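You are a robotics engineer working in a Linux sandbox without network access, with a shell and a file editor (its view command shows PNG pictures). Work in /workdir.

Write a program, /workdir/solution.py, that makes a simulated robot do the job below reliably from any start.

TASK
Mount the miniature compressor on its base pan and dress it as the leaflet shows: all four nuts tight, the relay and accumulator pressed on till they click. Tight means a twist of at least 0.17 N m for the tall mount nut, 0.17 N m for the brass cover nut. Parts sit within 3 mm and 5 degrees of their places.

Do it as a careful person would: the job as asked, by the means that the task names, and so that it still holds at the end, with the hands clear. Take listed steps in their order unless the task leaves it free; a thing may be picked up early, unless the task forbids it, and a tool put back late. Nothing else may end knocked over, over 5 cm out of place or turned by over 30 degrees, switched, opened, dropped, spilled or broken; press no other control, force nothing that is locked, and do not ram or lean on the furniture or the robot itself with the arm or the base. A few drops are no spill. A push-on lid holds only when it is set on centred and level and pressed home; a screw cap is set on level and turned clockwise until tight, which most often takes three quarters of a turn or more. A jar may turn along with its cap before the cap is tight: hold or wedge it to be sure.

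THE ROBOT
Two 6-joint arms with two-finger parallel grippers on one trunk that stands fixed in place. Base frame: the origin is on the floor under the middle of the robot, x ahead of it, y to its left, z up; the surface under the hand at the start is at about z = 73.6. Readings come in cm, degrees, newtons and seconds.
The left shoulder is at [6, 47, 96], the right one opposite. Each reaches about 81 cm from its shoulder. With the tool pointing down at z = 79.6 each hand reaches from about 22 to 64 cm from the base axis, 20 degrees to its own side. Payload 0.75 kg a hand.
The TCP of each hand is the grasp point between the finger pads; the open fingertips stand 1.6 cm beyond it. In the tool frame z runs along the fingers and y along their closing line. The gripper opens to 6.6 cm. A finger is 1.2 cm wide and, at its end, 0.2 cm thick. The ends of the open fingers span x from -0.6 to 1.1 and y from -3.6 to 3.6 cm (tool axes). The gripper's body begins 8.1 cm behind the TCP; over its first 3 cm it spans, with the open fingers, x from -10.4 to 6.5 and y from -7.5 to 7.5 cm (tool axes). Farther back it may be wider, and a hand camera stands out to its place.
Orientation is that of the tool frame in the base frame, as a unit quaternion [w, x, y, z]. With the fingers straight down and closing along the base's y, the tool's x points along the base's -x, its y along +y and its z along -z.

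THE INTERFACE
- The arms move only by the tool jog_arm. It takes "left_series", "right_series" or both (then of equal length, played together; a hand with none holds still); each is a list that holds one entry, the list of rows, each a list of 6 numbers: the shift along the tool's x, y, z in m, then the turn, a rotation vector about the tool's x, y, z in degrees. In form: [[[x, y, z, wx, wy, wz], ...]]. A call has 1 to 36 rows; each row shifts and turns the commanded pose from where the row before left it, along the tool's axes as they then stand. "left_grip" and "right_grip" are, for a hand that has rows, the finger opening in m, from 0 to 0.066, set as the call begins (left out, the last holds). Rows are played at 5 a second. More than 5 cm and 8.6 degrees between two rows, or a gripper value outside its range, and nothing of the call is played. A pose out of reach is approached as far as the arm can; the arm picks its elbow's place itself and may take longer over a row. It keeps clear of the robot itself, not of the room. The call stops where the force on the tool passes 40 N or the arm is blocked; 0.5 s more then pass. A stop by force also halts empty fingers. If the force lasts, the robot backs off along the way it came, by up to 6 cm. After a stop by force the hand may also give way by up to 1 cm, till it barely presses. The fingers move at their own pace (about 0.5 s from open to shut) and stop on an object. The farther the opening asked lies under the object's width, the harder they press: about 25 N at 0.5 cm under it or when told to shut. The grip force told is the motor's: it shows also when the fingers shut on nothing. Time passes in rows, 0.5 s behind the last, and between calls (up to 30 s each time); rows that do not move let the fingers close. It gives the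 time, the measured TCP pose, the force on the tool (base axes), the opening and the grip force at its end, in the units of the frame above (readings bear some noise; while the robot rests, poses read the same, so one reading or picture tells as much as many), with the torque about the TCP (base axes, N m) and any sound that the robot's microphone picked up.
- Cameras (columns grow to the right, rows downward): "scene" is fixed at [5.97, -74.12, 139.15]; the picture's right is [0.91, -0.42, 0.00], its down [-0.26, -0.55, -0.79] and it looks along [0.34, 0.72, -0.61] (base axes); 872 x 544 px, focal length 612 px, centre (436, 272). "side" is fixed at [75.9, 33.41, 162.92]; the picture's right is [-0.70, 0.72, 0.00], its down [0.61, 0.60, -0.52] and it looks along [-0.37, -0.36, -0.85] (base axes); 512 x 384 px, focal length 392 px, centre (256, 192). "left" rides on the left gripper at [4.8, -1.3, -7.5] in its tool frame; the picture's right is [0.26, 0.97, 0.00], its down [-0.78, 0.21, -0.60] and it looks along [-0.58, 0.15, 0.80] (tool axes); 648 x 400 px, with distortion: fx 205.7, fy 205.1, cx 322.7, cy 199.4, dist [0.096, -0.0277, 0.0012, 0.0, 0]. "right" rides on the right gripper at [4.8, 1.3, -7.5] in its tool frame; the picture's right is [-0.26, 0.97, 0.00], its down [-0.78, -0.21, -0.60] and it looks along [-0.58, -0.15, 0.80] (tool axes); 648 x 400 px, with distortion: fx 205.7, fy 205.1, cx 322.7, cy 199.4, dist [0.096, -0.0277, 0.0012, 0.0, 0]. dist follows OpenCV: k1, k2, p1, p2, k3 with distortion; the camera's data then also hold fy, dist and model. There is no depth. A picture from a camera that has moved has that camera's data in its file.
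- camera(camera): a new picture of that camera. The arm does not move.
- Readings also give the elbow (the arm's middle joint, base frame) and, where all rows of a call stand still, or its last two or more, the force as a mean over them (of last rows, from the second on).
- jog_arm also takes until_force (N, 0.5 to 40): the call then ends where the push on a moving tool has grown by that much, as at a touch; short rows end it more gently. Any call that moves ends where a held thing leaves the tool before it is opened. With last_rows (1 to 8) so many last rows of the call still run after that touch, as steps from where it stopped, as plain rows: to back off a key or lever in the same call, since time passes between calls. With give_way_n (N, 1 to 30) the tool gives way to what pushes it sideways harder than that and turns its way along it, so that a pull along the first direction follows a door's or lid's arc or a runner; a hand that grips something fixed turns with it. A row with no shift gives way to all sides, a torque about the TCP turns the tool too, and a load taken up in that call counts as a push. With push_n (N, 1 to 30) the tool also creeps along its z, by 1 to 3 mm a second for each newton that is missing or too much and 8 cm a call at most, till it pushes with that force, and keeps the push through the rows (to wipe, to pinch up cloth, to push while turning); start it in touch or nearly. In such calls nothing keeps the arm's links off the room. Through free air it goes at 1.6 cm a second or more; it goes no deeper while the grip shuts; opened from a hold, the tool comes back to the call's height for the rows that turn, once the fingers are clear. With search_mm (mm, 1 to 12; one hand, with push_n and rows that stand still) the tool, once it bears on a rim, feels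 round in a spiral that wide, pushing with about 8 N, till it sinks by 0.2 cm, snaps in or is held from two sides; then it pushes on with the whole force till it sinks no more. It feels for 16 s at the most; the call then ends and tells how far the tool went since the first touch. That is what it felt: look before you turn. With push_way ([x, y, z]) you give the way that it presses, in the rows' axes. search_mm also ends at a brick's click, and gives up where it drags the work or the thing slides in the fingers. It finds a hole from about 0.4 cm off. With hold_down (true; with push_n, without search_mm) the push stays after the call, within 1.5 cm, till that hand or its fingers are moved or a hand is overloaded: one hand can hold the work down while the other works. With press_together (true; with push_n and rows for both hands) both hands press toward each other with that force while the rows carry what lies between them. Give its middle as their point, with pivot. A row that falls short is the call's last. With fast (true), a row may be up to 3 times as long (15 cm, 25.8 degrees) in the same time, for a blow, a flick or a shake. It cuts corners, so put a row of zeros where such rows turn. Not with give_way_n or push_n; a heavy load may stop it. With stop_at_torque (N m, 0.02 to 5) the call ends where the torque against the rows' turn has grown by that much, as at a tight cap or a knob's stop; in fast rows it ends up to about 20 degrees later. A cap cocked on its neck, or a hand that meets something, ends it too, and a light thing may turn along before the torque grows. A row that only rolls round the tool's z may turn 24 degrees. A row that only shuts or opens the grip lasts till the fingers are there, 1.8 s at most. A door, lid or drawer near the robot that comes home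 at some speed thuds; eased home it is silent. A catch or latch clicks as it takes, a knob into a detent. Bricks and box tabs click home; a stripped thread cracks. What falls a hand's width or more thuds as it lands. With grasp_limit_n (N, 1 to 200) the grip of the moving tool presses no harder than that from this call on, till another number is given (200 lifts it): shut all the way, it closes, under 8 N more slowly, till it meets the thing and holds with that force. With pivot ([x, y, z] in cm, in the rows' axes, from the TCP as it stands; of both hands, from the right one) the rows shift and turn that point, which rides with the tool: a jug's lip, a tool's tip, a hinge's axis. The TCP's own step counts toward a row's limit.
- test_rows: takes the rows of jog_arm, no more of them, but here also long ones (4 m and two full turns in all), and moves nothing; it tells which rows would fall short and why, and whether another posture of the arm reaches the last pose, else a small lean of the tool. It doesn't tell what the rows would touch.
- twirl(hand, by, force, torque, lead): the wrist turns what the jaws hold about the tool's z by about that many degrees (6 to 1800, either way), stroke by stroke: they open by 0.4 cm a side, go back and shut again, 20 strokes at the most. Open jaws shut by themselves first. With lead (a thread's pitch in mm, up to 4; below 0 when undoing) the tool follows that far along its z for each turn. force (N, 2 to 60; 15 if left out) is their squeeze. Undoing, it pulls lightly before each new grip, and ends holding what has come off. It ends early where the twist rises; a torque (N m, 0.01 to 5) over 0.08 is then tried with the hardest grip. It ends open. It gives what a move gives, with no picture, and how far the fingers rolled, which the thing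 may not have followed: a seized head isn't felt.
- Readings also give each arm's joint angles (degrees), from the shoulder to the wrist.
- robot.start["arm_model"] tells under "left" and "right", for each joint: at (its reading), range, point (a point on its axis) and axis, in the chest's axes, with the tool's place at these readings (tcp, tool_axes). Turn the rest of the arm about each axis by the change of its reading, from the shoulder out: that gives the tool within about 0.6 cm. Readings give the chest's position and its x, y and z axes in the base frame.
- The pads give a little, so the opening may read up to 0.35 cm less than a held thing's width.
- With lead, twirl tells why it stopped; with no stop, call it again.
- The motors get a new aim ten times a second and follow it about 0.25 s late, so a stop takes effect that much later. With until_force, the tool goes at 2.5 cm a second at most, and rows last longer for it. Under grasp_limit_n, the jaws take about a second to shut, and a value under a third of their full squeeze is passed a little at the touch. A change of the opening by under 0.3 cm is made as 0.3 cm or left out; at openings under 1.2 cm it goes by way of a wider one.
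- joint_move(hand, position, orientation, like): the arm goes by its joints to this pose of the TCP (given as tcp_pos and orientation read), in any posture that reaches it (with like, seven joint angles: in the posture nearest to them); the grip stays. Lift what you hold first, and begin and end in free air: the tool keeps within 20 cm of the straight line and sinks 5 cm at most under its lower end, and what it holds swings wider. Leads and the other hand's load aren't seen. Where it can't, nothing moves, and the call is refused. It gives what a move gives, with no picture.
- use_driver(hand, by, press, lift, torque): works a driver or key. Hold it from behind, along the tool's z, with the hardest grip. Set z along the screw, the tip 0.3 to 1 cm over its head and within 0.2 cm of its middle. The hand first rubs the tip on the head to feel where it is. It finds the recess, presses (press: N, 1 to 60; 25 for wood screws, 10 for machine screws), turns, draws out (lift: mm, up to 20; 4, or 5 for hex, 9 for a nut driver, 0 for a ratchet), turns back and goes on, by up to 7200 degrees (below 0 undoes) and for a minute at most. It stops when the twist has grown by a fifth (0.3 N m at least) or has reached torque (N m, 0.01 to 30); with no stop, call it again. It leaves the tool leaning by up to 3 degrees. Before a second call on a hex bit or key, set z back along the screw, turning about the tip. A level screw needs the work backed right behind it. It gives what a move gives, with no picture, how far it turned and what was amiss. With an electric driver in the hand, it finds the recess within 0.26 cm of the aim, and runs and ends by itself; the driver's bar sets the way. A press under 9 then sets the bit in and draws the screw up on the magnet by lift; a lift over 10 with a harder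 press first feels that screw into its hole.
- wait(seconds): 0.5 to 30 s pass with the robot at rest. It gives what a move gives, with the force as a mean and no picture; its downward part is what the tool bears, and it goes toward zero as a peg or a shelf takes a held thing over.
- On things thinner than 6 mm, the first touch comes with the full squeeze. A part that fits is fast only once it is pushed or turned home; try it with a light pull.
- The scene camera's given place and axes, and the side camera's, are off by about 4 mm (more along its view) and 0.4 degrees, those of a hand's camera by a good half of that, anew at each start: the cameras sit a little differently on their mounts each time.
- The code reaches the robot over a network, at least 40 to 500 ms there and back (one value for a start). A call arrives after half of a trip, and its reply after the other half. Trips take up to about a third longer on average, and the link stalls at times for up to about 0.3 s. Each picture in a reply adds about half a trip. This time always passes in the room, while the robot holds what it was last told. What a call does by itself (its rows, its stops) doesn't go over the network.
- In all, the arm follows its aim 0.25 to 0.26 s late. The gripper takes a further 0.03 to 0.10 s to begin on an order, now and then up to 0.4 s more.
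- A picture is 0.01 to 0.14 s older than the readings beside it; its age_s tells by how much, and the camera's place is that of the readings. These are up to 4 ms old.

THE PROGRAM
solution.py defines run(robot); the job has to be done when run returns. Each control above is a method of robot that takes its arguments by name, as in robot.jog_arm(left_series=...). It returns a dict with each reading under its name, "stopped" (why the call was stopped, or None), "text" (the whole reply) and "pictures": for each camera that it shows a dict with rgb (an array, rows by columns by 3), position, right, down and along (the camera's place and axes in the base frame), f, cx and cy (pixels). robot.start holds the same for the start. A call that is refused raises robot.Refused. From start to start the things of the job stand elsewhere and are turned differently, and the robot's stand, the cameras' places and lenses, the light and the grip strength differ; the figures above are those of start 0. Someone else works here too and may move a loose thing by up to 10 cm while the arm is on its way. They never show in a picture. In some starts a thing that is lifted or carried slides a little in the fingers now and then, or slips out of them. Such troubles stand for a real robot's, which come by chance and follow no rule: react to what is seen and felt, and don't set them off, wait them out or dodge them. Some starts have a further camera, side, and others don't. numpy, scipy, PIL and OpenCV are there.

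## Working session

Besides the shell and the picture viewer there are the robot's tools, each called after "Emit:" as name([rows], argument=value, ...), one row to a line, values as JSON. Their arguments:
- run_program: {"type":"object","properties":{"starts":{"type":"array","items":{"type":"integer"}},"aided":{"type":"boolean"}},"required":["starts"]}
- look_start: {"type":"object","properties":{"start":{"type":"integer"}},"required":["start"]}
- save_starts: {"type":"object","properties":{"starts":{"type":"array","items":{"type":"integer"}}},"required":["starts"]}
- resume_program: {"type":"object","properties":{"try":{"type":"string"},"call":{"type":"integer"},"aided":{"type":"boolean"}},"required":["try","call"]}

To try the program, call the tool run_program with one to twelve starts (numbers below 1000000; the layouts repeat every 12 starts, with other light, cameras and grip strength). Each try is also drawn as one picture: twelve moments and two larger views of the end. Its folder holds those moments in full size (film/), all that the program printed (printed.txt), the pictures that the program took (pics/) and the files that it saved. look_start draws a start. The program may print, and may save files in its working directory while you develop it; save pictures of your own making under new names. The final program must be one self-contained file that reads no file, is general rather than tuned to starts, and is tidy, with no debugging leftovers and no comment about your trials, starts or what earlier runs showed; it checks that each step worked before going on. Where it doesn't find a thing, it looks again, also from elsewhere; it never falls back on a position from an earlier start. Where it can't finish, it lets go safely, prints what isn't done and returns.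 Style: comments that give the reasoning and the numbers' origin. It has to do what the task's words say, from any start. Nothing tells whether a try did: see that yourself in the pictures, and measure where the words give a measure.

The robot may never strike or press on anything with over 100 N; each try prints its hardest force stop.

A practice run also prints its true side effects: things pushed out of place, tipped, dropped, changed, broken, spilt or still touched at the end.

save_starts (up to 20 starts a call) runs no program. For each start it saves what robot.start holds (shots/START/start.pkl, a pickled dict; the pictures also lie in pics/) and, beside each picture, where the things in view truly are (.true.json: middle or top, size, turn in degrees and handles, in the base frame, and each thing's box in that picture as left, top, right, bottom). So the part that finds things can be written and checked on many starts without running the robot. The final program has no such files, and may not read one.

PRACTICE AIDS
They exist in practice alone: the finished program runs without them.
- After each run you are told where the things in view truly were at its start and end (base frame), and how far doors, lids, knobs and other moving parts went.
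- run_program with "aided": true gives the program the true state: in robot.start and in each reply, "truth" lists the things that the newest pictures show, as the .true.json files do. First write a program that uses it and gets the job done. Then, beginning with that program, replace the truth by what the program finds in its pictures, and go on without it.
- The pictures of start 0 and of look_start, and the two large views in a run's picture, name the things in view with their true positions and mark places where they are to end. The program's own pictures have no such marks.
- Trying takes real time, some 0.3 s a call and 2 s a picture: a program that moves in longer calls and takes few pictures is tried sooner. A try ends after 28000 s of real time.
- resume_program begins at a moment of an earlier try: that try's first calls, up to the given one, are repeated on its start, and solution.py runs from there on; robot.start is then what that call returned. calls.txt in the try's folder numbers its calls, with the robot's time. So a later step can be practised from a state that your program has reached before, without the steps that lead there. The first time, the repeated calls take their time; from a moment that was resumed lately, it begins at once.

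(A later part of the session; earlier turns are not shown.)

```bash
cd /workdir && ./lg 026_start1 2019 2036 | grep -v 'TROUBLE\|lower ' | cut -c1-400;  ./lg 026_start1 1965 1986 | grep -v 'lower ' | cut -c1-170; for s in 9 0; do ./lg 026_start$s | grep drawn; done; ./lg 026_start1 785 863 | grep drawn;  ./lg 026_start1 252 256 | cut -c1-600
```

```text
# 2019 j l 1 4236.00 [50.28, 9.51, 83.23] F [-8.2, 6.6, -0.4] w 2.17 7.10 | stops so far: 8
# 2020 j l 1 4236.80 [50.29, 9.51, 83.24] F [-4.4, 3.1, 0.8] w 2.17 7.00 | stops so far: 8
# 2021 j l 1 4237.60 [50.24, 9.54, 83.14] F [-2.1, 2.6, 0.0] w 2.17 6.50 | stops so far: 8
# 2022 j l 1 4238.40 [50.25, 9.52, 83.17] F [-6.6, 6.2, -0.4] w 2.17 7.20 | stops so far: 8
# 2023 j l 1 4239.20 [50.21, 9.45, 83.24] F [-4.5, 3.9, -0.2] w 2.17 6.10 | stops so far: 8
 above [ 0. -0. 2.82] TRUE [49.9, 9.3, 81.9] y-94 t1
# 2024 j l 3 4240.40 [50.09, 9.37, 82.76] F [0.8, -0.6, 1.5] w 2.17 6.40 | stops so far: 8
# 2025 j l 3 4241.60 [50.17, 9.33, 82.57] F [-1.7, 1.5, 1.8] w 2.17 6.50 | stops so far: 8
# 2026 j l 3 4242.80 [50.13, 9.46, 82.01] F [-2.4, 1.9, 1.2] w 2.17 6.60 | stops so far: 8
# 2027 j l 3 4244.00 [50.2, 9.46, 81.52] F [2.5, -1.8, 2.4] w 2.24 8.80 | stops so far: 8
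# 2028 j l 3 4245.10 [50.24, 9.47, 81.1] F [-6.8, 7.0, 0.6] w 2.24 8.50 | stops so far: 8
# 2029 j l 3 4246.30 [50.26, 9.43, 80.77] F [0.5, -1.2, 1.4] w 2.24 8.50 | stops so far: 8
# 2030 j l 3 4247.50 [50.26, 9.51, 80.32] F [2.8, -1.2, 2.7] w 2.24 8.50 | stops so far: 8
# 2031 j l 3 4248.70 [50.38, 9.4, 80.26] F [-8.2, 7.8, 4.3] w 2.24 8.50 | stops so far: 8
# 2032 j l 3 4249.90 [50.35, 9.44, 79.78] F [-5.6, 5.1, 4.5] w 2.25 8.40 | stops so far: 8
 lowered [ 0.14 -0. -0.64] [-5.6 5.1 4.5] TRUE [50.0, 9.3, 79.0] y-94 t0
# 2033 j l 4 4251.30 [50.31, 9.41, 79.77] F [-2.7, 2.7, -0.3] w 2.24 8.30 | stops so far: 8
# 2034 j l 4 {'left_grip': 0.032} 4252.30 [50.0, 10.36, 83.86] F [1.4, -0.9, -1.0] w 5.81 0.20 stopped in row 3 (left hand): the force on the tool passed its limit at 368 N (the readings are from after the stop); the commanded pose is now the measured one | heard: thud | stops so far: 9, the hardest at 368 N | stopped in row 3 (left hand): the force on the tool passed its limit at 368 N (the readi
# 2035 j l 4 4253.70 [50.73, 9.5, 84.81] F [-5.9, 4.1, 0.7] w 5.81 0.10 | heard: thud | stops so far: 9, the hardest at 368 N
 refit red bush [-0.07 0.07 0. ] [-0.35 -0.4 -0. ] 0.12 46 snap129
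GAVE UP no place from which to look
# 1965 j r 3 4135.70 [42.42, 9.39, 87.78] F [-3.7, -7.1, -6.7] w 5.75 24.40 | stops so far: 8
# 1966 j r 4 4137.10 [42.42, 9.35, 87.74] F [-3.4, -7.1, -7.2] w 5.75 25.00 | stops so far: 8
# 1967 j r 4 4138.50 [42.43, 9.32, 87.95] F [-4.0, -7.4, -7.4] w 5.75 25.50 | stops so far: 8
# 1968 j r 3 4139.70 [42.48, 9.49, 88.07] F [-3.2, -6.5, -6.4] w 5.75 25.30 | stops so far: 8
# 1969 j r 1 4140.50 [42.56, 9.67, 88.35] F [-2.5, -2.9, -6.6] w 5.75 24.80 | stops so far: 8
# 1970 j r 1 4141.30 [42.64, 9.63, 88.38] F [0.0, -2.3, -7.1] w 5.75 25.10 | stops so far: 8
# 1971 j r 1 4142.10 [42.62, 9.59, 88.31] F [2.3, 5.3, -6.0] w 5.75 25.00 | stops so far: 8
 above [0.1 0.08 3.06] TRUE [43.0, 10.1, 86.5] y-93 t1
# 1972 j r 3 4143.20 [42.5, 9.35, 87.65] F [0.7, 1.4, -5.9] w 5.75 24.50 | stops so far: 8
# 1973 j r 3 4144.40 [42.47, 9.38, 87.55] F [-0.4, -2.9, -4.5] w 5.75 25.00 | stops so far: 8
# 1974 j r 3 4145.60 [42.53, 9.51, 87.19] F [-0.8, -1.0, -5.0] w 5.75 25.00 | stops so far: 8
# 1975 j r 3 4146.80 [42.46, 9.43, 86.71] F [-0.7, -2.2, -3.5] w 5.75 25.20 | stops so far: 8
# 1976 j r 3 4148.00 [42.55, 9.45, 86.46] F [-1.9, -2.0, -4.3] w 5.75 24.80 | stops so far: 8
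# 1977 j r 3 4149.20 [42.53, 9.45, 86.08] F [-1.1, -1.4, -3.6] w 5.75 24.90 | stops so far: 8
# 1978 j r 3 4150.40 [42.53, 9.5, 85.55] F [-0.8, -1.2, -4.3] w 5.75 24.40 | stops so far: 8
# 1979 j r 3 4151.60 [42.52, 9.47, 85.27] F [-3.4, -4.9, -2.8] w 5.75 25.00 | stops so far: 8
# 1980 j r 3 4152.80 [42.51, 9.49, 85.23] F [-4.2, -2.0, 0.2] w 5.75 24.90 | stops so far: 8
# 1981 j r 3 4153.90 [42.53, 9.61, 85.27] F [-4.9, -4.9, 3.1] w 5.76 25.20 | stops so far: 8
# 1982 j r 3 4155.10 [42.56, 9.65, 85.25] F [-8.3, -7.7, 12.6] w 5.76 24.60 | stops so far: 8
 lowered [0.07 0.19 0. ] [-8.3 -7.7 12.6] TRUE [42.9, 10.1, 83.4] y-95 t0
# 1983 j r 4 4156.50 [42.56, 9.63, 85.28] F [-2.5, -2.8, -0.4] w 5.76 25.70 | stops so far: 8
# 1984 j r 4 {'right_grip': 0.066} 4158.10 [42.51, 9.69, 85.37] F [2.9, 5.4, -1.1] w 6.60 0.00 | stops so far: 8
# 1985 j r 17 4162.10 [39.2, 7.91, 94.2] F [4.5, 8.2, -0.5] w 6.60 0.10 | stops so far: 8
 refit compressor [-0.04 0.07 -0.04] [-0.19 0.53 -0.03] 0.61 172 snap122
MOUNTED compressor [42.94 9.65 77.58] TRUE [42.9, 10.1, 83.4] y-95 t0
CHECKPOINT 6 1986 cpu 110.20
 drawn [-0.36 -0.44 0.12] [13.1 17. -3. ] 0.29
 drawn [-1.3 -1.71 0.06] [14.1 15.5 -3.3] 0.29
 drawn [-2.35 -2.58 0.07] [13.7 15.5 -2.7] 0.29
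 drawn [-3.66 -3.59 0.09] [13.7 13.7 -3.1] 0.29
 drawn [-4.89 -4.28 0.07] [15.1 12.8 -3.1] 0.28
 drawn [-6.27 -5.09 0.1 ] [14.3 11.5 -3.7] 0.29
 drawn [-7.37 -5.66 0.1 ] [14.9 10.3 -4.2] 0.29
 drawn [-8.7 -6.33 0.12] [14.8 11.4 -2.7] 0.29
 drawn [-9.88 -6.94 0.12] [15.1 10.8 -2.7] 0.30
 drawn [-0.28 -0.37 -0.04] [12.4 13.1 -3.8] 0.30
 drawn [-1.44 -1.62 -0.03] [13. 12.9 -4.1] 0.30
 drawn [-2.52 -2.29 -0.03] [14.7 9.7 -3.9] 0.30
 drawn [-3.99 -2.99 -0.01] [13.9 10.2 -3.3] 0.30
 drawn [-5.2 -3.55 -0. ] [13.9 9.2 -4.9] 0.30
 drawn [-6.53 -4.1 -0.02] [14.6 8. -4.3] 0.30
TROUBLE the pan could not be drawn into reach
 drawn [-0.9 0.83 -0.83] [ 19.7 -14.7 5.7] 0.76
 drawn [-2.13 1.98 -0.84] [ 18.2 -13. 1.9] 0.76
 drawn [-3.52 3.2 -0.81] [ 16.9 -11.3 0.4] 0.77
 drawn [-4.67 4.24 -0.8 ] [ 14.2 -11.2 -2.3] 0.77
 drawn [-5.8 5.22 -0.8 ] [14.6 -9.4 -4.6] 0.77
 drawn [-6.95 6.07 -0.75] [12.8 -7.9 -6.8] 0.78
 drawn [-8.31 7.05 -0.68] [12.6 -6.9 -9.3] 0.78
 drawn [-9.27 7.91 -0.64] [ 11.1 -5.8 -12.5] 0.78
 drawn [-10.41 8.92 -0.46] [ 10.4 -5.2 -13. ] 0.78
 drawn [-11.46 9.78 -0.25] [ 9.7 -6.6 -14.8] 0.78
 drawn [-12.65 10.67 -0.11] [ 8.9 -5.9 -15.4] 0.78
# 252 j r 4 {'grasp_limit_n': 200, 'right_grip': 0.0} 505.40 [54.72, 4.04, 78.81] F [-0.8, -2.3, 1.5] w 0.76 24.80 
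# 253 j r 5 507.00 [54.73, 4.04, 78.8] F [6.2, 3.0, 3.7] w 0.76 25.20 
 drawn [0.04 0.01 0.05] [6.2 3. 3.7] 0.76
# 254 j r 5 508.60 [54.71, 4.04, 78.81] F [12.2, 4.1, 0.8] w 0.76 25.10 
 drawn [0.03 0.02 0.08] [12.2 4.1 0.8] 0.76
# 255 j r 5 510.10 [54.68, 4.02, 78.85] F [19.4, 6.6, -1.2] w 0.76 25.00 
 drawn [0.01 0.01 0.13] [19.4 6.6 -1.2] 0.76
# 256 j r 5 511.80 [54.3, 4.14, 78.77] F [-1.0, -1.7, 6.0] w 0.76 25.20 stopped in row 5 (right hand): the arm was blocked; the commanded pose is now the measured one | stops so far: 1 | stopped in row 5 (right hand): the arm was blocked; the commanded pose is now the measured one
```

View /workdir/runs/026_start1/film.png

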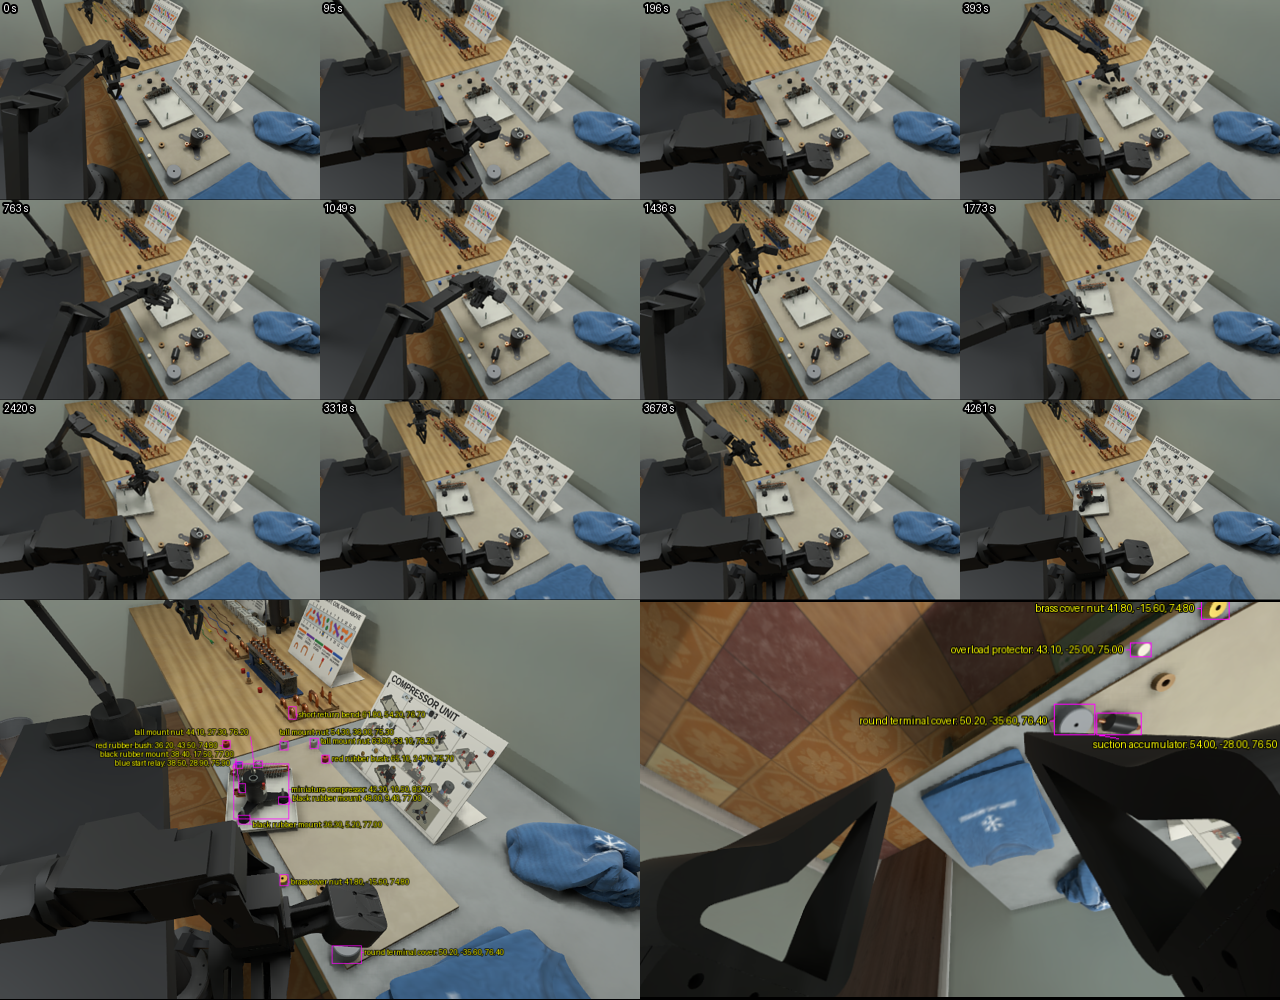

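```bash
cd /workdir && ls && wc -l src/* dev/*.py && cat mk && cat src/10_geometry.py src/20_gripper.py
```

```text
dev
lg
mk
mont.py
pics
rep.py
runs
shots
showtrue.py
snaps.py
solution.py
src
start0
v
   163 src/10_geometry.py
    65 src/20_gripper.py
   230 src/30_arm.py
   183 src/40_views.py
   187 src/50_shapes.py
   149 src/55_fitting.py
   151 src/60_room.py
   230 src/65_finding.py
   317 src/70_hands.py
   373 src/80_assembly.py
    40 dev/ba2.py
    49 dev/ba3.py
    20 dev/carve.py
    86 dev/devlib.py
    43 dev/dry.py
    55 dev/e1.py
    34 dev/e10.py
    15 dev/e11.py
    21 dev/e12.py
    28 dev/e2.py
    25 dev/e3.py
    32 dev/e4.py
    19 dev/e5.py
    46 dev/e6.py
    15 dev/e7.py
    22 dev/e8.py
    20 dev/e9.py
    11 dev/env.py
    40 dev/fitkin.py
    82 dev/kin.py
    13 dev/lag.py
    44 dev/lay.py
    16 dev/main.py
    38 dev/meas.py
    17 dev/plot.py
    11 dev/poses.py
    80 dev/sfm.py
    21 dev/stiff.py
    15 dev/t1.py
     9 dev/t10.py
    16 dev/t2.py
    27 dev/t3.py
     8 dev/t4.py
    11 dev/t5.py
    21 dev/t6.py
    17 dev/t7.py
     8 dev/t8.py
    10 dev/t9.py
    10 dev/tips.py
    17 dev/tips2.py
    12 dev/tl.py
    22 dev/xlib.py
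  3194 total
#!/bin/bash
# mk [UPTO] [RESUME] [SKIP]
cd /workdir; cat src/*.py dev/devlib.py > solution.py; echo "UPTO=${1:-99}; RESUME='${2:-}'; SKIP=[${3:-}]" >> solution.py; cat dev/main.py >> solution.py; python3 -c "import solution"
import functools
import itertools
import math
import re

import cv2
import numpy as np
from scipy import ndimage, spatial

HANDS = ("left", "right")
OTHER = {"left": "right", "right": "left"}
UP = np.array([0.0, 0.0, 1.0])


class Trouble(Exception):
    """A step did not work out; the caller looks again and retries, or gives the job up."""


# ---------------------------------------------------------------------------------------------
# Rigid geometry. Lengths are cm, angles degrees, poses 4 x 4 matrices in the base frame.
# ---------------------------------------------------------------------------------------------

def rot_x(deg):
    c, s = math.cos(math.radians(deg)), math.sin(math.radians(deg))
    return np.array([[1, 0, 0], [0, c, -s], [0, s, c]])


def rot_y(deg):
    c, s = math.cos(math.radians(deg)), math.sin(math.radians(deg))
    return np.array([[c, 0, s], [0, 1, 0], [-s, 0, c]])


def rot_z(deg):
    c, s = math.cos(math.radians(deg)), math.sin(math.radians(deg))
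    return np.array([[c, -s, 0], [s, c, 0], [0, 0, 1]])


def rot(vector):
    """The rotation matrix of a rotation vector."""
    return cv2.Rodrigues(np.radians(np.asarray(vector, float)))[0]


def rotvec(R):
    """The rotation vector of a rotation matrix."""
    v = np.array([R[2, 1] - R[1, 2], R[0, 2] - R[2, 0], R[1, 0] - R[0, 1]]) / 2
    sine, cosine = norm(v), (R[0, 0] + R[1, 1] + R[2, 2] - 1) / 2
    if sine < 1e-9:
        return np.degrees(v if cosine > 0 else cv2.Rodrigues(np.array(R[:3, :3]))[0].ravel())
    return v * (math.degrees(math.atan2(sine, cosine)) / sine)


def pose(R=None, p=(0, 0, 0)):
    T = np.eye(4)
    if R is not None:
        T[:3, :3] = R
    T[:3, 3] = p
    return T


def inverse(T):
    return pose(T[:3, :3].T, -T[:3, :3].T @ T[:3, 3])


def apply(T, points):
    return np.asarray(points, float) @ T[:3, :3].T + T[:3, 3]


def shifted(T, by):
    return pose(T[:3, :3], T[:3, 3] + by)


def between(A, B, t):
    """The pose a share t of the way from A to B."""
    turn = rotvec(A[:3, :3].T @ B[:3, :3])
    return pose(A[:3, :3] @ rot(turn * t), A[:3, 3] + t * (B[:3, 3] - A[:3, 3]))


def norm(v):
    return math.sqrt(float(np.dot(v, v)))


def unit(v):
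    v = np.asarray(v, float)
    return v / np.maximum(np.linalg.norm(v, axis=-1, keepdims=True), 1e-12)


def angle(a, b):
    return math.degrees(math.acos(np.clip(np.dot(unit(a), unit(b)), -1, 1)))


def wrap(deg):
    return (deg + 180) % 360 - 180


def heading(v):
    return math.degrees(math.atan2(v[1], v[0]))


def swing(a, b):
    """The least rotation that takes direction a to direction b."""
    axis = np.cross(a, b)
    if norm(axis) < 1e-9:
        axis = np.cross(a, [1, 0, 0] if abs(a[0]) < 0.9 else [0, 1, 0])
    return rot(unit(axis) * angle(a, b))


# ---------------------------------------------------------------------------------------------
# Kinematics. The link lengths and joint ranges are those of robot.start["arm_model"]; the
# third of its seven joints is fixed and left out here.
# ---------------------------------------------------------------------------------------------

MIRROR = {"left": -1.0, "right": 1.0}
UPPER_ARM = np.array([5.955, 0.0, 30.0])
FOREARM = 30.0
WRIST_TO_TCP = 19.97
# A few degrees inside the ranges; the elbow is straight at 11 degrees and is kept bent.
JOINT_LOW = np.array([-170.0, -100.0, 22.0, -170.0, -100.0, -171.0])
JOINT_HIGH = np.array([170.0, 68.5, 165.0, 170.0, 122.0, 171.0])
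MOVING_JOINTS = [0, 1, 3, 4, 5, 6]


class Chain:
    """Forward and inverse kinematics of one arm, whose three wrist axes meet in a point."""

    def __init__(self, hand, shoulder):
        self.sign, self.shoulder = MIRROR[hand], np.asarray(shoulder, float)

    def links(self, q):
        """The elbow, the wrist and the tool pose at the joint angles q."""
        R = rot_z(self.sign * q[0]) @ rot_y(q[1])
        elbow = self.shoulder + R @ UPPER_ARM
        R = R @ rot_y(q[2])
        wrist = elbow + FOREARM * R[:, 2]
        R = R @ rot_z(self.sign * q[3]) @ rot_y(q[4]) @ rot_z(self.sign * q[5])
        return elbow, wrist, pose(R, wrist + WRIST_TO_TCP * R[:, 2])

    def forward(self, q):
        return self.links(q)[2]

    def solve(self, T, flipped=False, strict=True):
        """The joint angles for a tool pose, with the wrist bent one way or (flipped) the
        other. None where it is out of reach, unless strict is off."""
        w = T[:3, 3] - WRIST_TO_TCP * T[:3, 2] - self.shoulder
        upper, crank = norm(UPPER_ARM), math.degrees(math.atan2(UPPER_ARM[0], UPPER_ARM[2]))
        cosine = (np.dot(w, w) - upper ** 2 - FOREARM ** 2) / (2 * upper * FOREARM)
        if abs(cosine) > 1 and strict:
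            return None
        bend = math.acos(max(-1.0, min(1.0, cosine)))
        waist = heading(w)
        shoulder = math.degrees(math.atan2(math.hypot(w[0], w[1]), w[2])
                                - math.atan2(FOREARM * math.sin(bend), upper + FOREARM * math.cos(bend))) - crank
        elbow = math.degrees(bend) + crank
        M = (rot_z(waist) @ rot_y(shoulder + elbow)).T @ T[:3, :3]
        pitch = math.degrees(math.acos(max(-1.0, min(1.0, M[2, 2]))))
        twist, roll = heading(M[:2, 2]), heading((-M[2, 0], M[2, 1]))
        if flipped:
            twist, pitch, roll = wrap(twist + 180), -pitch, wrap(roll + 180)
        q = np.array([self.sign * waist, shoulder, elbow, self.sign * twist, pitch, self.sign * roll])
        if strict and not ((q >= JOINT_LOW).all() and (q <= JOINT_HIGH).all()):
            return None
        return q


# ---------------------------------------------------------------------------------------------
# Convex bodies, and the gripper as a set of them.
# ---------------------------------------------------------------------------------------------

class Solid:
    """A convex body: its corners, and its faces as rows (outward normal, offset)."""

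    def __init__(self, corners, faces=None):
        self.corners = np.asarray(corners, float)
        if faces is None:
            faces = np.unique(spatial.ConvexHull(self.corners).equations.round(4), axis=0)
        self.faces = faces

    def middle(self):
        return self.corners.mean(0)

    def radius(self):
        return np.linalg.norm(self.corners - self.middle, axis=1).max()

    def at(self, T):
        return Solid(apply(T, self.corners), self.faces @ inverse(T))


def slab(xs, ys, zs):
    return list(itertools.product(xs, ys, zs))


def ring(radius, z, count=12, centre=(0, 0)):
    a = np.arange(count) * (2 * math.pi / count)
    return np.column_stack([centre[0] + radius * np.cos(a), centre[1] + radius * np.sin(a), np.full(count, z)])


def stacked(solids):
    """The faces of several solids in one array, and the row at which each solid begins."""
    return np.vstack([s.faces for s in solids]), np.cumsum([0] + [len(s.faces) for s in solids[:-1]])


FULLY_OPEN = 6.6
FINGERTIP = 1.6
PAD = np.array([0.32, 0.0, 1.15])    # where the fingers take hold, in the tool frame


@functools.lru_cache(maxsize=None)
def gripper_solids(opening_mm):
    """The gripper in the tool frame, fingers first. The sizes are the robot's data, filled in
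    from pictures of one hand taken by the other."""
    solids = []
    for side in (-1, 1):
        def across(*ys):
            return [side * (opening_mm / 20 + y) for y in ys]
        solids.append(Solid(slab((-0.2, 0.85), across(0, 0.2), [FINGERTIP])
                            + slab((-2.75, 2.85), across(0.5, 3.05), (-4.8, -7.3))))
    solids.append(Solid(slab((-4.0, 3.3), (-7.5, 7.5), (-7.3, -11))))      # slide
    solids.append(Solid(slab((3.3, 6.5), (-2.3, 2.3), (-7.1, -10))))       # hand camera
    solids.append(Solid(slab((-12.0, -4.0), (-2.4, 2.4), (-9.6, -15))))    # bracket opposite it
    solids.append(Solid(np.vstack([ring(4.2, -10, 8), ring(4.2, -23, 8)])))  # wrist
    return solids


def gripper(opening):
    return gripper_solids(round(10 * opening))
```

```bash
cd /workdir && cat src/30_arm.py
```

```text
# ---------------------------------------------------------------------------------------------
# One arm: its readings, their calibration, and moves that allow for its soft joints.
# ---------------------------------------------------------------------------------------------

# The unknown errors of an arm, with the spread to be expected of each: joint zeros, sag of four
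# joints under gravity, the base's shift and lean, the hand camera's turn and shift on its mount.
ERROR_SPREAD = np.array([3.0] * 6 + [0.3] * 4 + [0.3] * 3 + [0.2] * 2 + [0.25] * 3 + [0.3] * 3)
# Measured on the arms in free air: a joint's command leads its reading by its gravity load times
# the first figure, and by the second (friction) in the way it last moved.
GRAVITY_LEAD = np.array([0.0, -1.16, -0.5, -0.4, -0.2, 0.0])
FRICTION_LEAD = np.array([0.08, 0.88, 0.42, 0.12, 0.24, 0.12])
# N m per radian, from how the force readings grow with a joint's lag.
STIFFNESS = np.array([63.0, 260.0, 270.0, 80.0, 100.0, 9.0])
# A row may be 5 cm and 8.6 degrees long, a pure roll 24 degrees.
ROW_SHIFT, ROW_TURN, ROW_ROLL = 4.5, 8.2, 23.0


def gravity_loads(q):
    """The share of its greatest gravity load that each joint bears."""
    upper, fore, twist, pitch = np.radians([q[1] + 11, q[1] + q[2], q[3], q[4]])
    return np.array([0, 0.6 * (math.sin(upper) + math.sin(fore)), math.sin(fore),
                     -math.sin(pitch) * math.sin(fore) * math.sin(twist),
                     math.cos(pitch) * math.sin(fore) * math.cos(twist) + math.sin(pitch) * math.cos(fore), 0])


def row_count(A, B, shift=ROW_SHIFT, turn=ROW_TURN):
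    D = inverse(A) @ B
    return max(1, math.ceil(norm(D[:3, 3]) / shift), math.ceil(norm(rotvec(D)) / turn))


def eased(count):
    """Shares of a way for count full rows, with shorter ones at the ends so that nothing swings."""
    steps = np.array([0.5] + [1.0] * (count - 1) + [0.4, 0.1])
    return np.cumsum(steps) / steps.sum()


class Arm:
    def __init__(self, robot, hand):
        self.robot, self.hand = robot, hand
        self.chain = Chain(hand, [6, -47 * MIRROR[hand], 96])
        self.mounts, self.clicks = [], 0
        self.set_errors(np.zeros(len(ERROR_SPREAD)))
        self.note(robot.start)
        self.command = self.q.copy()
        self.command_known = False
        self.way, self.trim = np.zeros(6), np.zeros(6)
        self.held, self.hold, self.depth_error = None, None, 0.0

    # Readings

    def note(self, reply):
        """The tool's pose is told more finely than the joint angles, so these are taken from it."""
        w, *xyz = reply[self.hand + "_orientation"]
        R = spatial.transform.Rotation.from_quat([*xyz, w]).as_matrix()
        flipped = reply[self.hand + "_joint angles"][5] < 0
        self.q = self.chain.solve(pose(R, reply[self.hand + "_tcp_pos"]), flipped, strict=False)
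        self.opening = reply[self.hand + "_gripper_width"]
        self.force = np.array(reply[self.hand + "_force"], float)
        self.moment = np.array(reply[self.hand + "_moment"], float)
        self.clicks += bool(re.search("heard.*(snap|click)", reply["text"]))
        return reply

    def set_errors(self, errors):
        self.errors = errors
        shoulder = self.chain.shoulder
        self.base = pose(rot([*errors[13:15], 0]), shoulder + errors[10:13]) @ pose(None, -shoulder)
        self.mount_error = pose(rot(errors[15:18]), errors[18:21])

    def joint_errors(self, q):
        """What the joints truly stand beyond their readings q."""
        return self.errors[:6] + gravity_loads(q) * [0, *self.errors[6:10], 0]

    def tool_at(self, q):
        return self.base @ self.chain.forward(q + self.joint_errors(q))

    def camera_at(self, q):
        return self.tool_at(q) @ self.mount @ self.mount_error

    @property
    def tool(self):
        return self.tool_at(self.q)

    def joints_for(self, T, strict=True):
        """The readings at which the tool truly stands at T; None where it cannot."""
        q = self.chain.solve(inverse(self.base) @ T, strict=strict)
        return None if q is None else q - self.joint_errors(q - self.errors[:6])

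    def jacobian(self, q, point):
        """How a point of the tool shifts (cm) and the tool turns with a degree of each joint."""
        T = self.chain.forward(q)
        moved = [self.chain.forward(q + step) for step in 1e-3 * np.eye(6)]
        return np.array([[*(apply(U, point) - apply(T, point)), *rotvec(U[:3, :3] @ T[:3, :3].T)] for U in moved]).T / 1e-3

    def lead_for(self, q, point, force, moment=(0, 0, 0)):
        """How far the joints' commands must lead for a point of the tool to exert a force."""
        J = self.jacobian(q, point)
        return np.degrees((np.degrees(J[:3].T @ force) / 100 + J[3:].T @ moment) / STIFFNESS)

    def look(self):
        """A picture from this hand's camera."""
        picture = self.robot.camera(camera=self.hand)["pictures"][self.hand]
        u, _, vt = np.linalg.svd(np.column_stack([picture["right"], picture["down"], picture["along"]]))
        told = pose(u @ vt, picture["position"])
        if len(self.mounts) < 12:
            # Readings are rounded, so the camera's nominal mount is a mean over the first pictures.
            self.mounts.append(inverse(self.chain.forward(self.q)) @ told)
            self.mount = np.mean(self.mounts, axis=0)
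        return View(self, picture, told)

    # Moves

    def send(self, rows, opening=None, **options):
        """Play rows, in as many calls as it takes. It ends early where the robot stops a call."""
        if opening is not None:
            options[self.hand + "_grip"] = min(0.066, max(0.0, opening / 100))
        for first in range(0, len(rows), 36):
            reply = self.note(self.robot.jog_arm(**{self.hand + "_series": [rows[first:first + 36]]}, **options))
            if reply["stopped"] or "push_n" in options:
                self.lose_command()
                break
        return reply

    def play(self, commands, **options):
        """Send joint commands as rows."""
        rows, T = [], self.chain.forward(self.command)
        for q in commands:
            start, end = T, self.chain.forward(q)
            count = row_count(start, end)
            for i in range(1, count + 1):
                before, T = T, between(start, end, i / count)
                step = inverse(before) @ T
                rows.append(np.concatenate([step[:3, 3] / 100, rotvec(step)]).round(7).tolist())
        self.command = np.array(commands[-1])
        return self.send(rows, **options)

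    def roll(self, by, wait=0, pace=ROW_ROLL, **options):
        """Turn about the tool's z, clockwise as the wrist sees it, after wait rows for the fingers."""
        count = max(1, math.ceil(abs(by) / pace))
        self.command[5] += by * MIRROR[self.hand]
        return self.send([[0.0] * 6] * wait + [[0.0] * 5 + [float(by / count)]] * count, **options)

    def lose_command(self):
        """After the robot has steered by itself, the command is reckoned from the force reading,
        which is the motors' torque and so their lag."""
        self.command = (self.q + GRAVITY_LEAD * gravity_loads(self.q) + self.trim
                        - self.lead_for(self.q, np.zeros(3), self.force, self.moment))
        self.command_known = False

    def restate(self, q):
        """Rows are relative, so they carry any error in the command on; a joint move sets it anew."""
        T = self.chain.forward(q)
        x, y, z, w = spatial.transform.Rotation.from_matrix(T[:3, :3]).as_quat().tolist()
        self.note(self.robot.joint_move(hand=self.hand, position=T[:3, 3].tolist(), orientation=[w, x, y, z],
                                        like=np.insert(q, 2, 0.0).tolist()))
        self.command, self.command_known = np.array(q, float), True

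    def follow(self, goals, free=True, **options):
        """Pass through these joint readings. Each joint's command leads by what gravity and
        friction take; part of what a move through free air still misses is added to the next."""
        last, commands = self.q, []
        for q in goals:
            self.way = np.clip(self.way + (q - last) / 0.2, -1, 1)
            last = q
            commands.append(q + GRAVITY_LEAD * gravity_loads(q) + FRICTION_LEAD * self.way + self.trim)
        reply = self.play(commands, **options)
        if free and not reply["stopped"]:
            self.trim = np.clip(self.trim + 0.4 * (goals[-1] - self.q), -1.5, 1.5)
        return reply

    def glide(self, T, pace=1.0, start=None, **options):
        """Go straight to T, by pace cm a row."""
        start = self.tool if start is None else start
        shares = eased(row_count(start, T, pace, min(ROW_TURN, 5 * pace)))
        return self.follow([self.joints_for(between(start, T, t), strict=False) for t in shares], **options)

    def miss(self, T, point=PAD):
        return apply(self.tool, point) - apply(T, point)

    def nudge(self, shift, point):
        """A small level step, made by waist and wrist alone: shoulder and elbow stick."""
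        J = self.jacobian(self.q, point) * np.array([[10, 10, 0, 1, 1, 1]]).T
        change = np.zeros(6)
        change[[0, 3, 4, 5]] = np.linalg.lstsq(J[:, [0, 3, 4, 5]], [*(10 * shift[:2]), 0, 0, 0, 0], rcond=None)[0]
        self.trim += 0.5 * change
        self.play([self.command + change])

    def settle(self, T, point=PAD, within=0.06, within_height=0.2):
        """Correct in free air until the given point of the tool is where T has it. A move
        scatters by 0.7 mm sideways and 2 mm in height, so this takes a few tries."""
        for _ in range(10):
            miss = self.miss(T, point)
            if self.force[2] > 7:
                break
            if abs(miss[2]) > within_height:
                self.glide(T, 0.4)
            elif norm(miss[:2]) > within:
                self.nudge(-0.9 * miss, point)
            else:
                break

    def set_opening(self, opening, **options):
        return self.roll(0, 3, opening=opening, **options)

    # Moves in touch

    def rest(self, T=None, point=PAD, push=0.0):
        """Aim at T without a lead for friction, so that nothing creeps, and let a point of the tool
        press straight down. Merely aiming lower would also push sideways, as the joints give unevenly."""
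        q = self.q if T is None else self.joints_for(T, strict=False)
        goal = q + GRAVITY_LEAD * gravity_loads(q) + self.trim + self.lead_for(q, point, -push * UP)
        self.way[:] = 0
        return self.play([self.command + share * (goal - self.command) for share in (0.4, 0.8, 1, 1)])

    def press(self, T, point, push):
        """Press down on what the tool touches, on the plumb line through T."""
        return self.rest(shifted(T, self.miss(T, point)[2] * UP), point, push)

    def lower(self, T, point, lowest=-0.4):
        """Sink along the plumb line through T till something bears the tool, or to the lowest
        height. Returns the height above T. Friction alone reads as up to 4 N."""
        aim = self.miss(T, point)[2]
        while aim > lowest - 0.7 and self.miss(T, point)[2] > lowest:
            self.follow([self.joints_for(shifted(T, (aim - step) * UP), strict=False) for step in (0.15, 0.3, 0.4)], free=False)
            aim -= 0.4
            log("    lower", aim, self.miss(T, point), self.force)
            if self.force[2] > 5.5:
                break
        return self.miss(T, point)[2]
```

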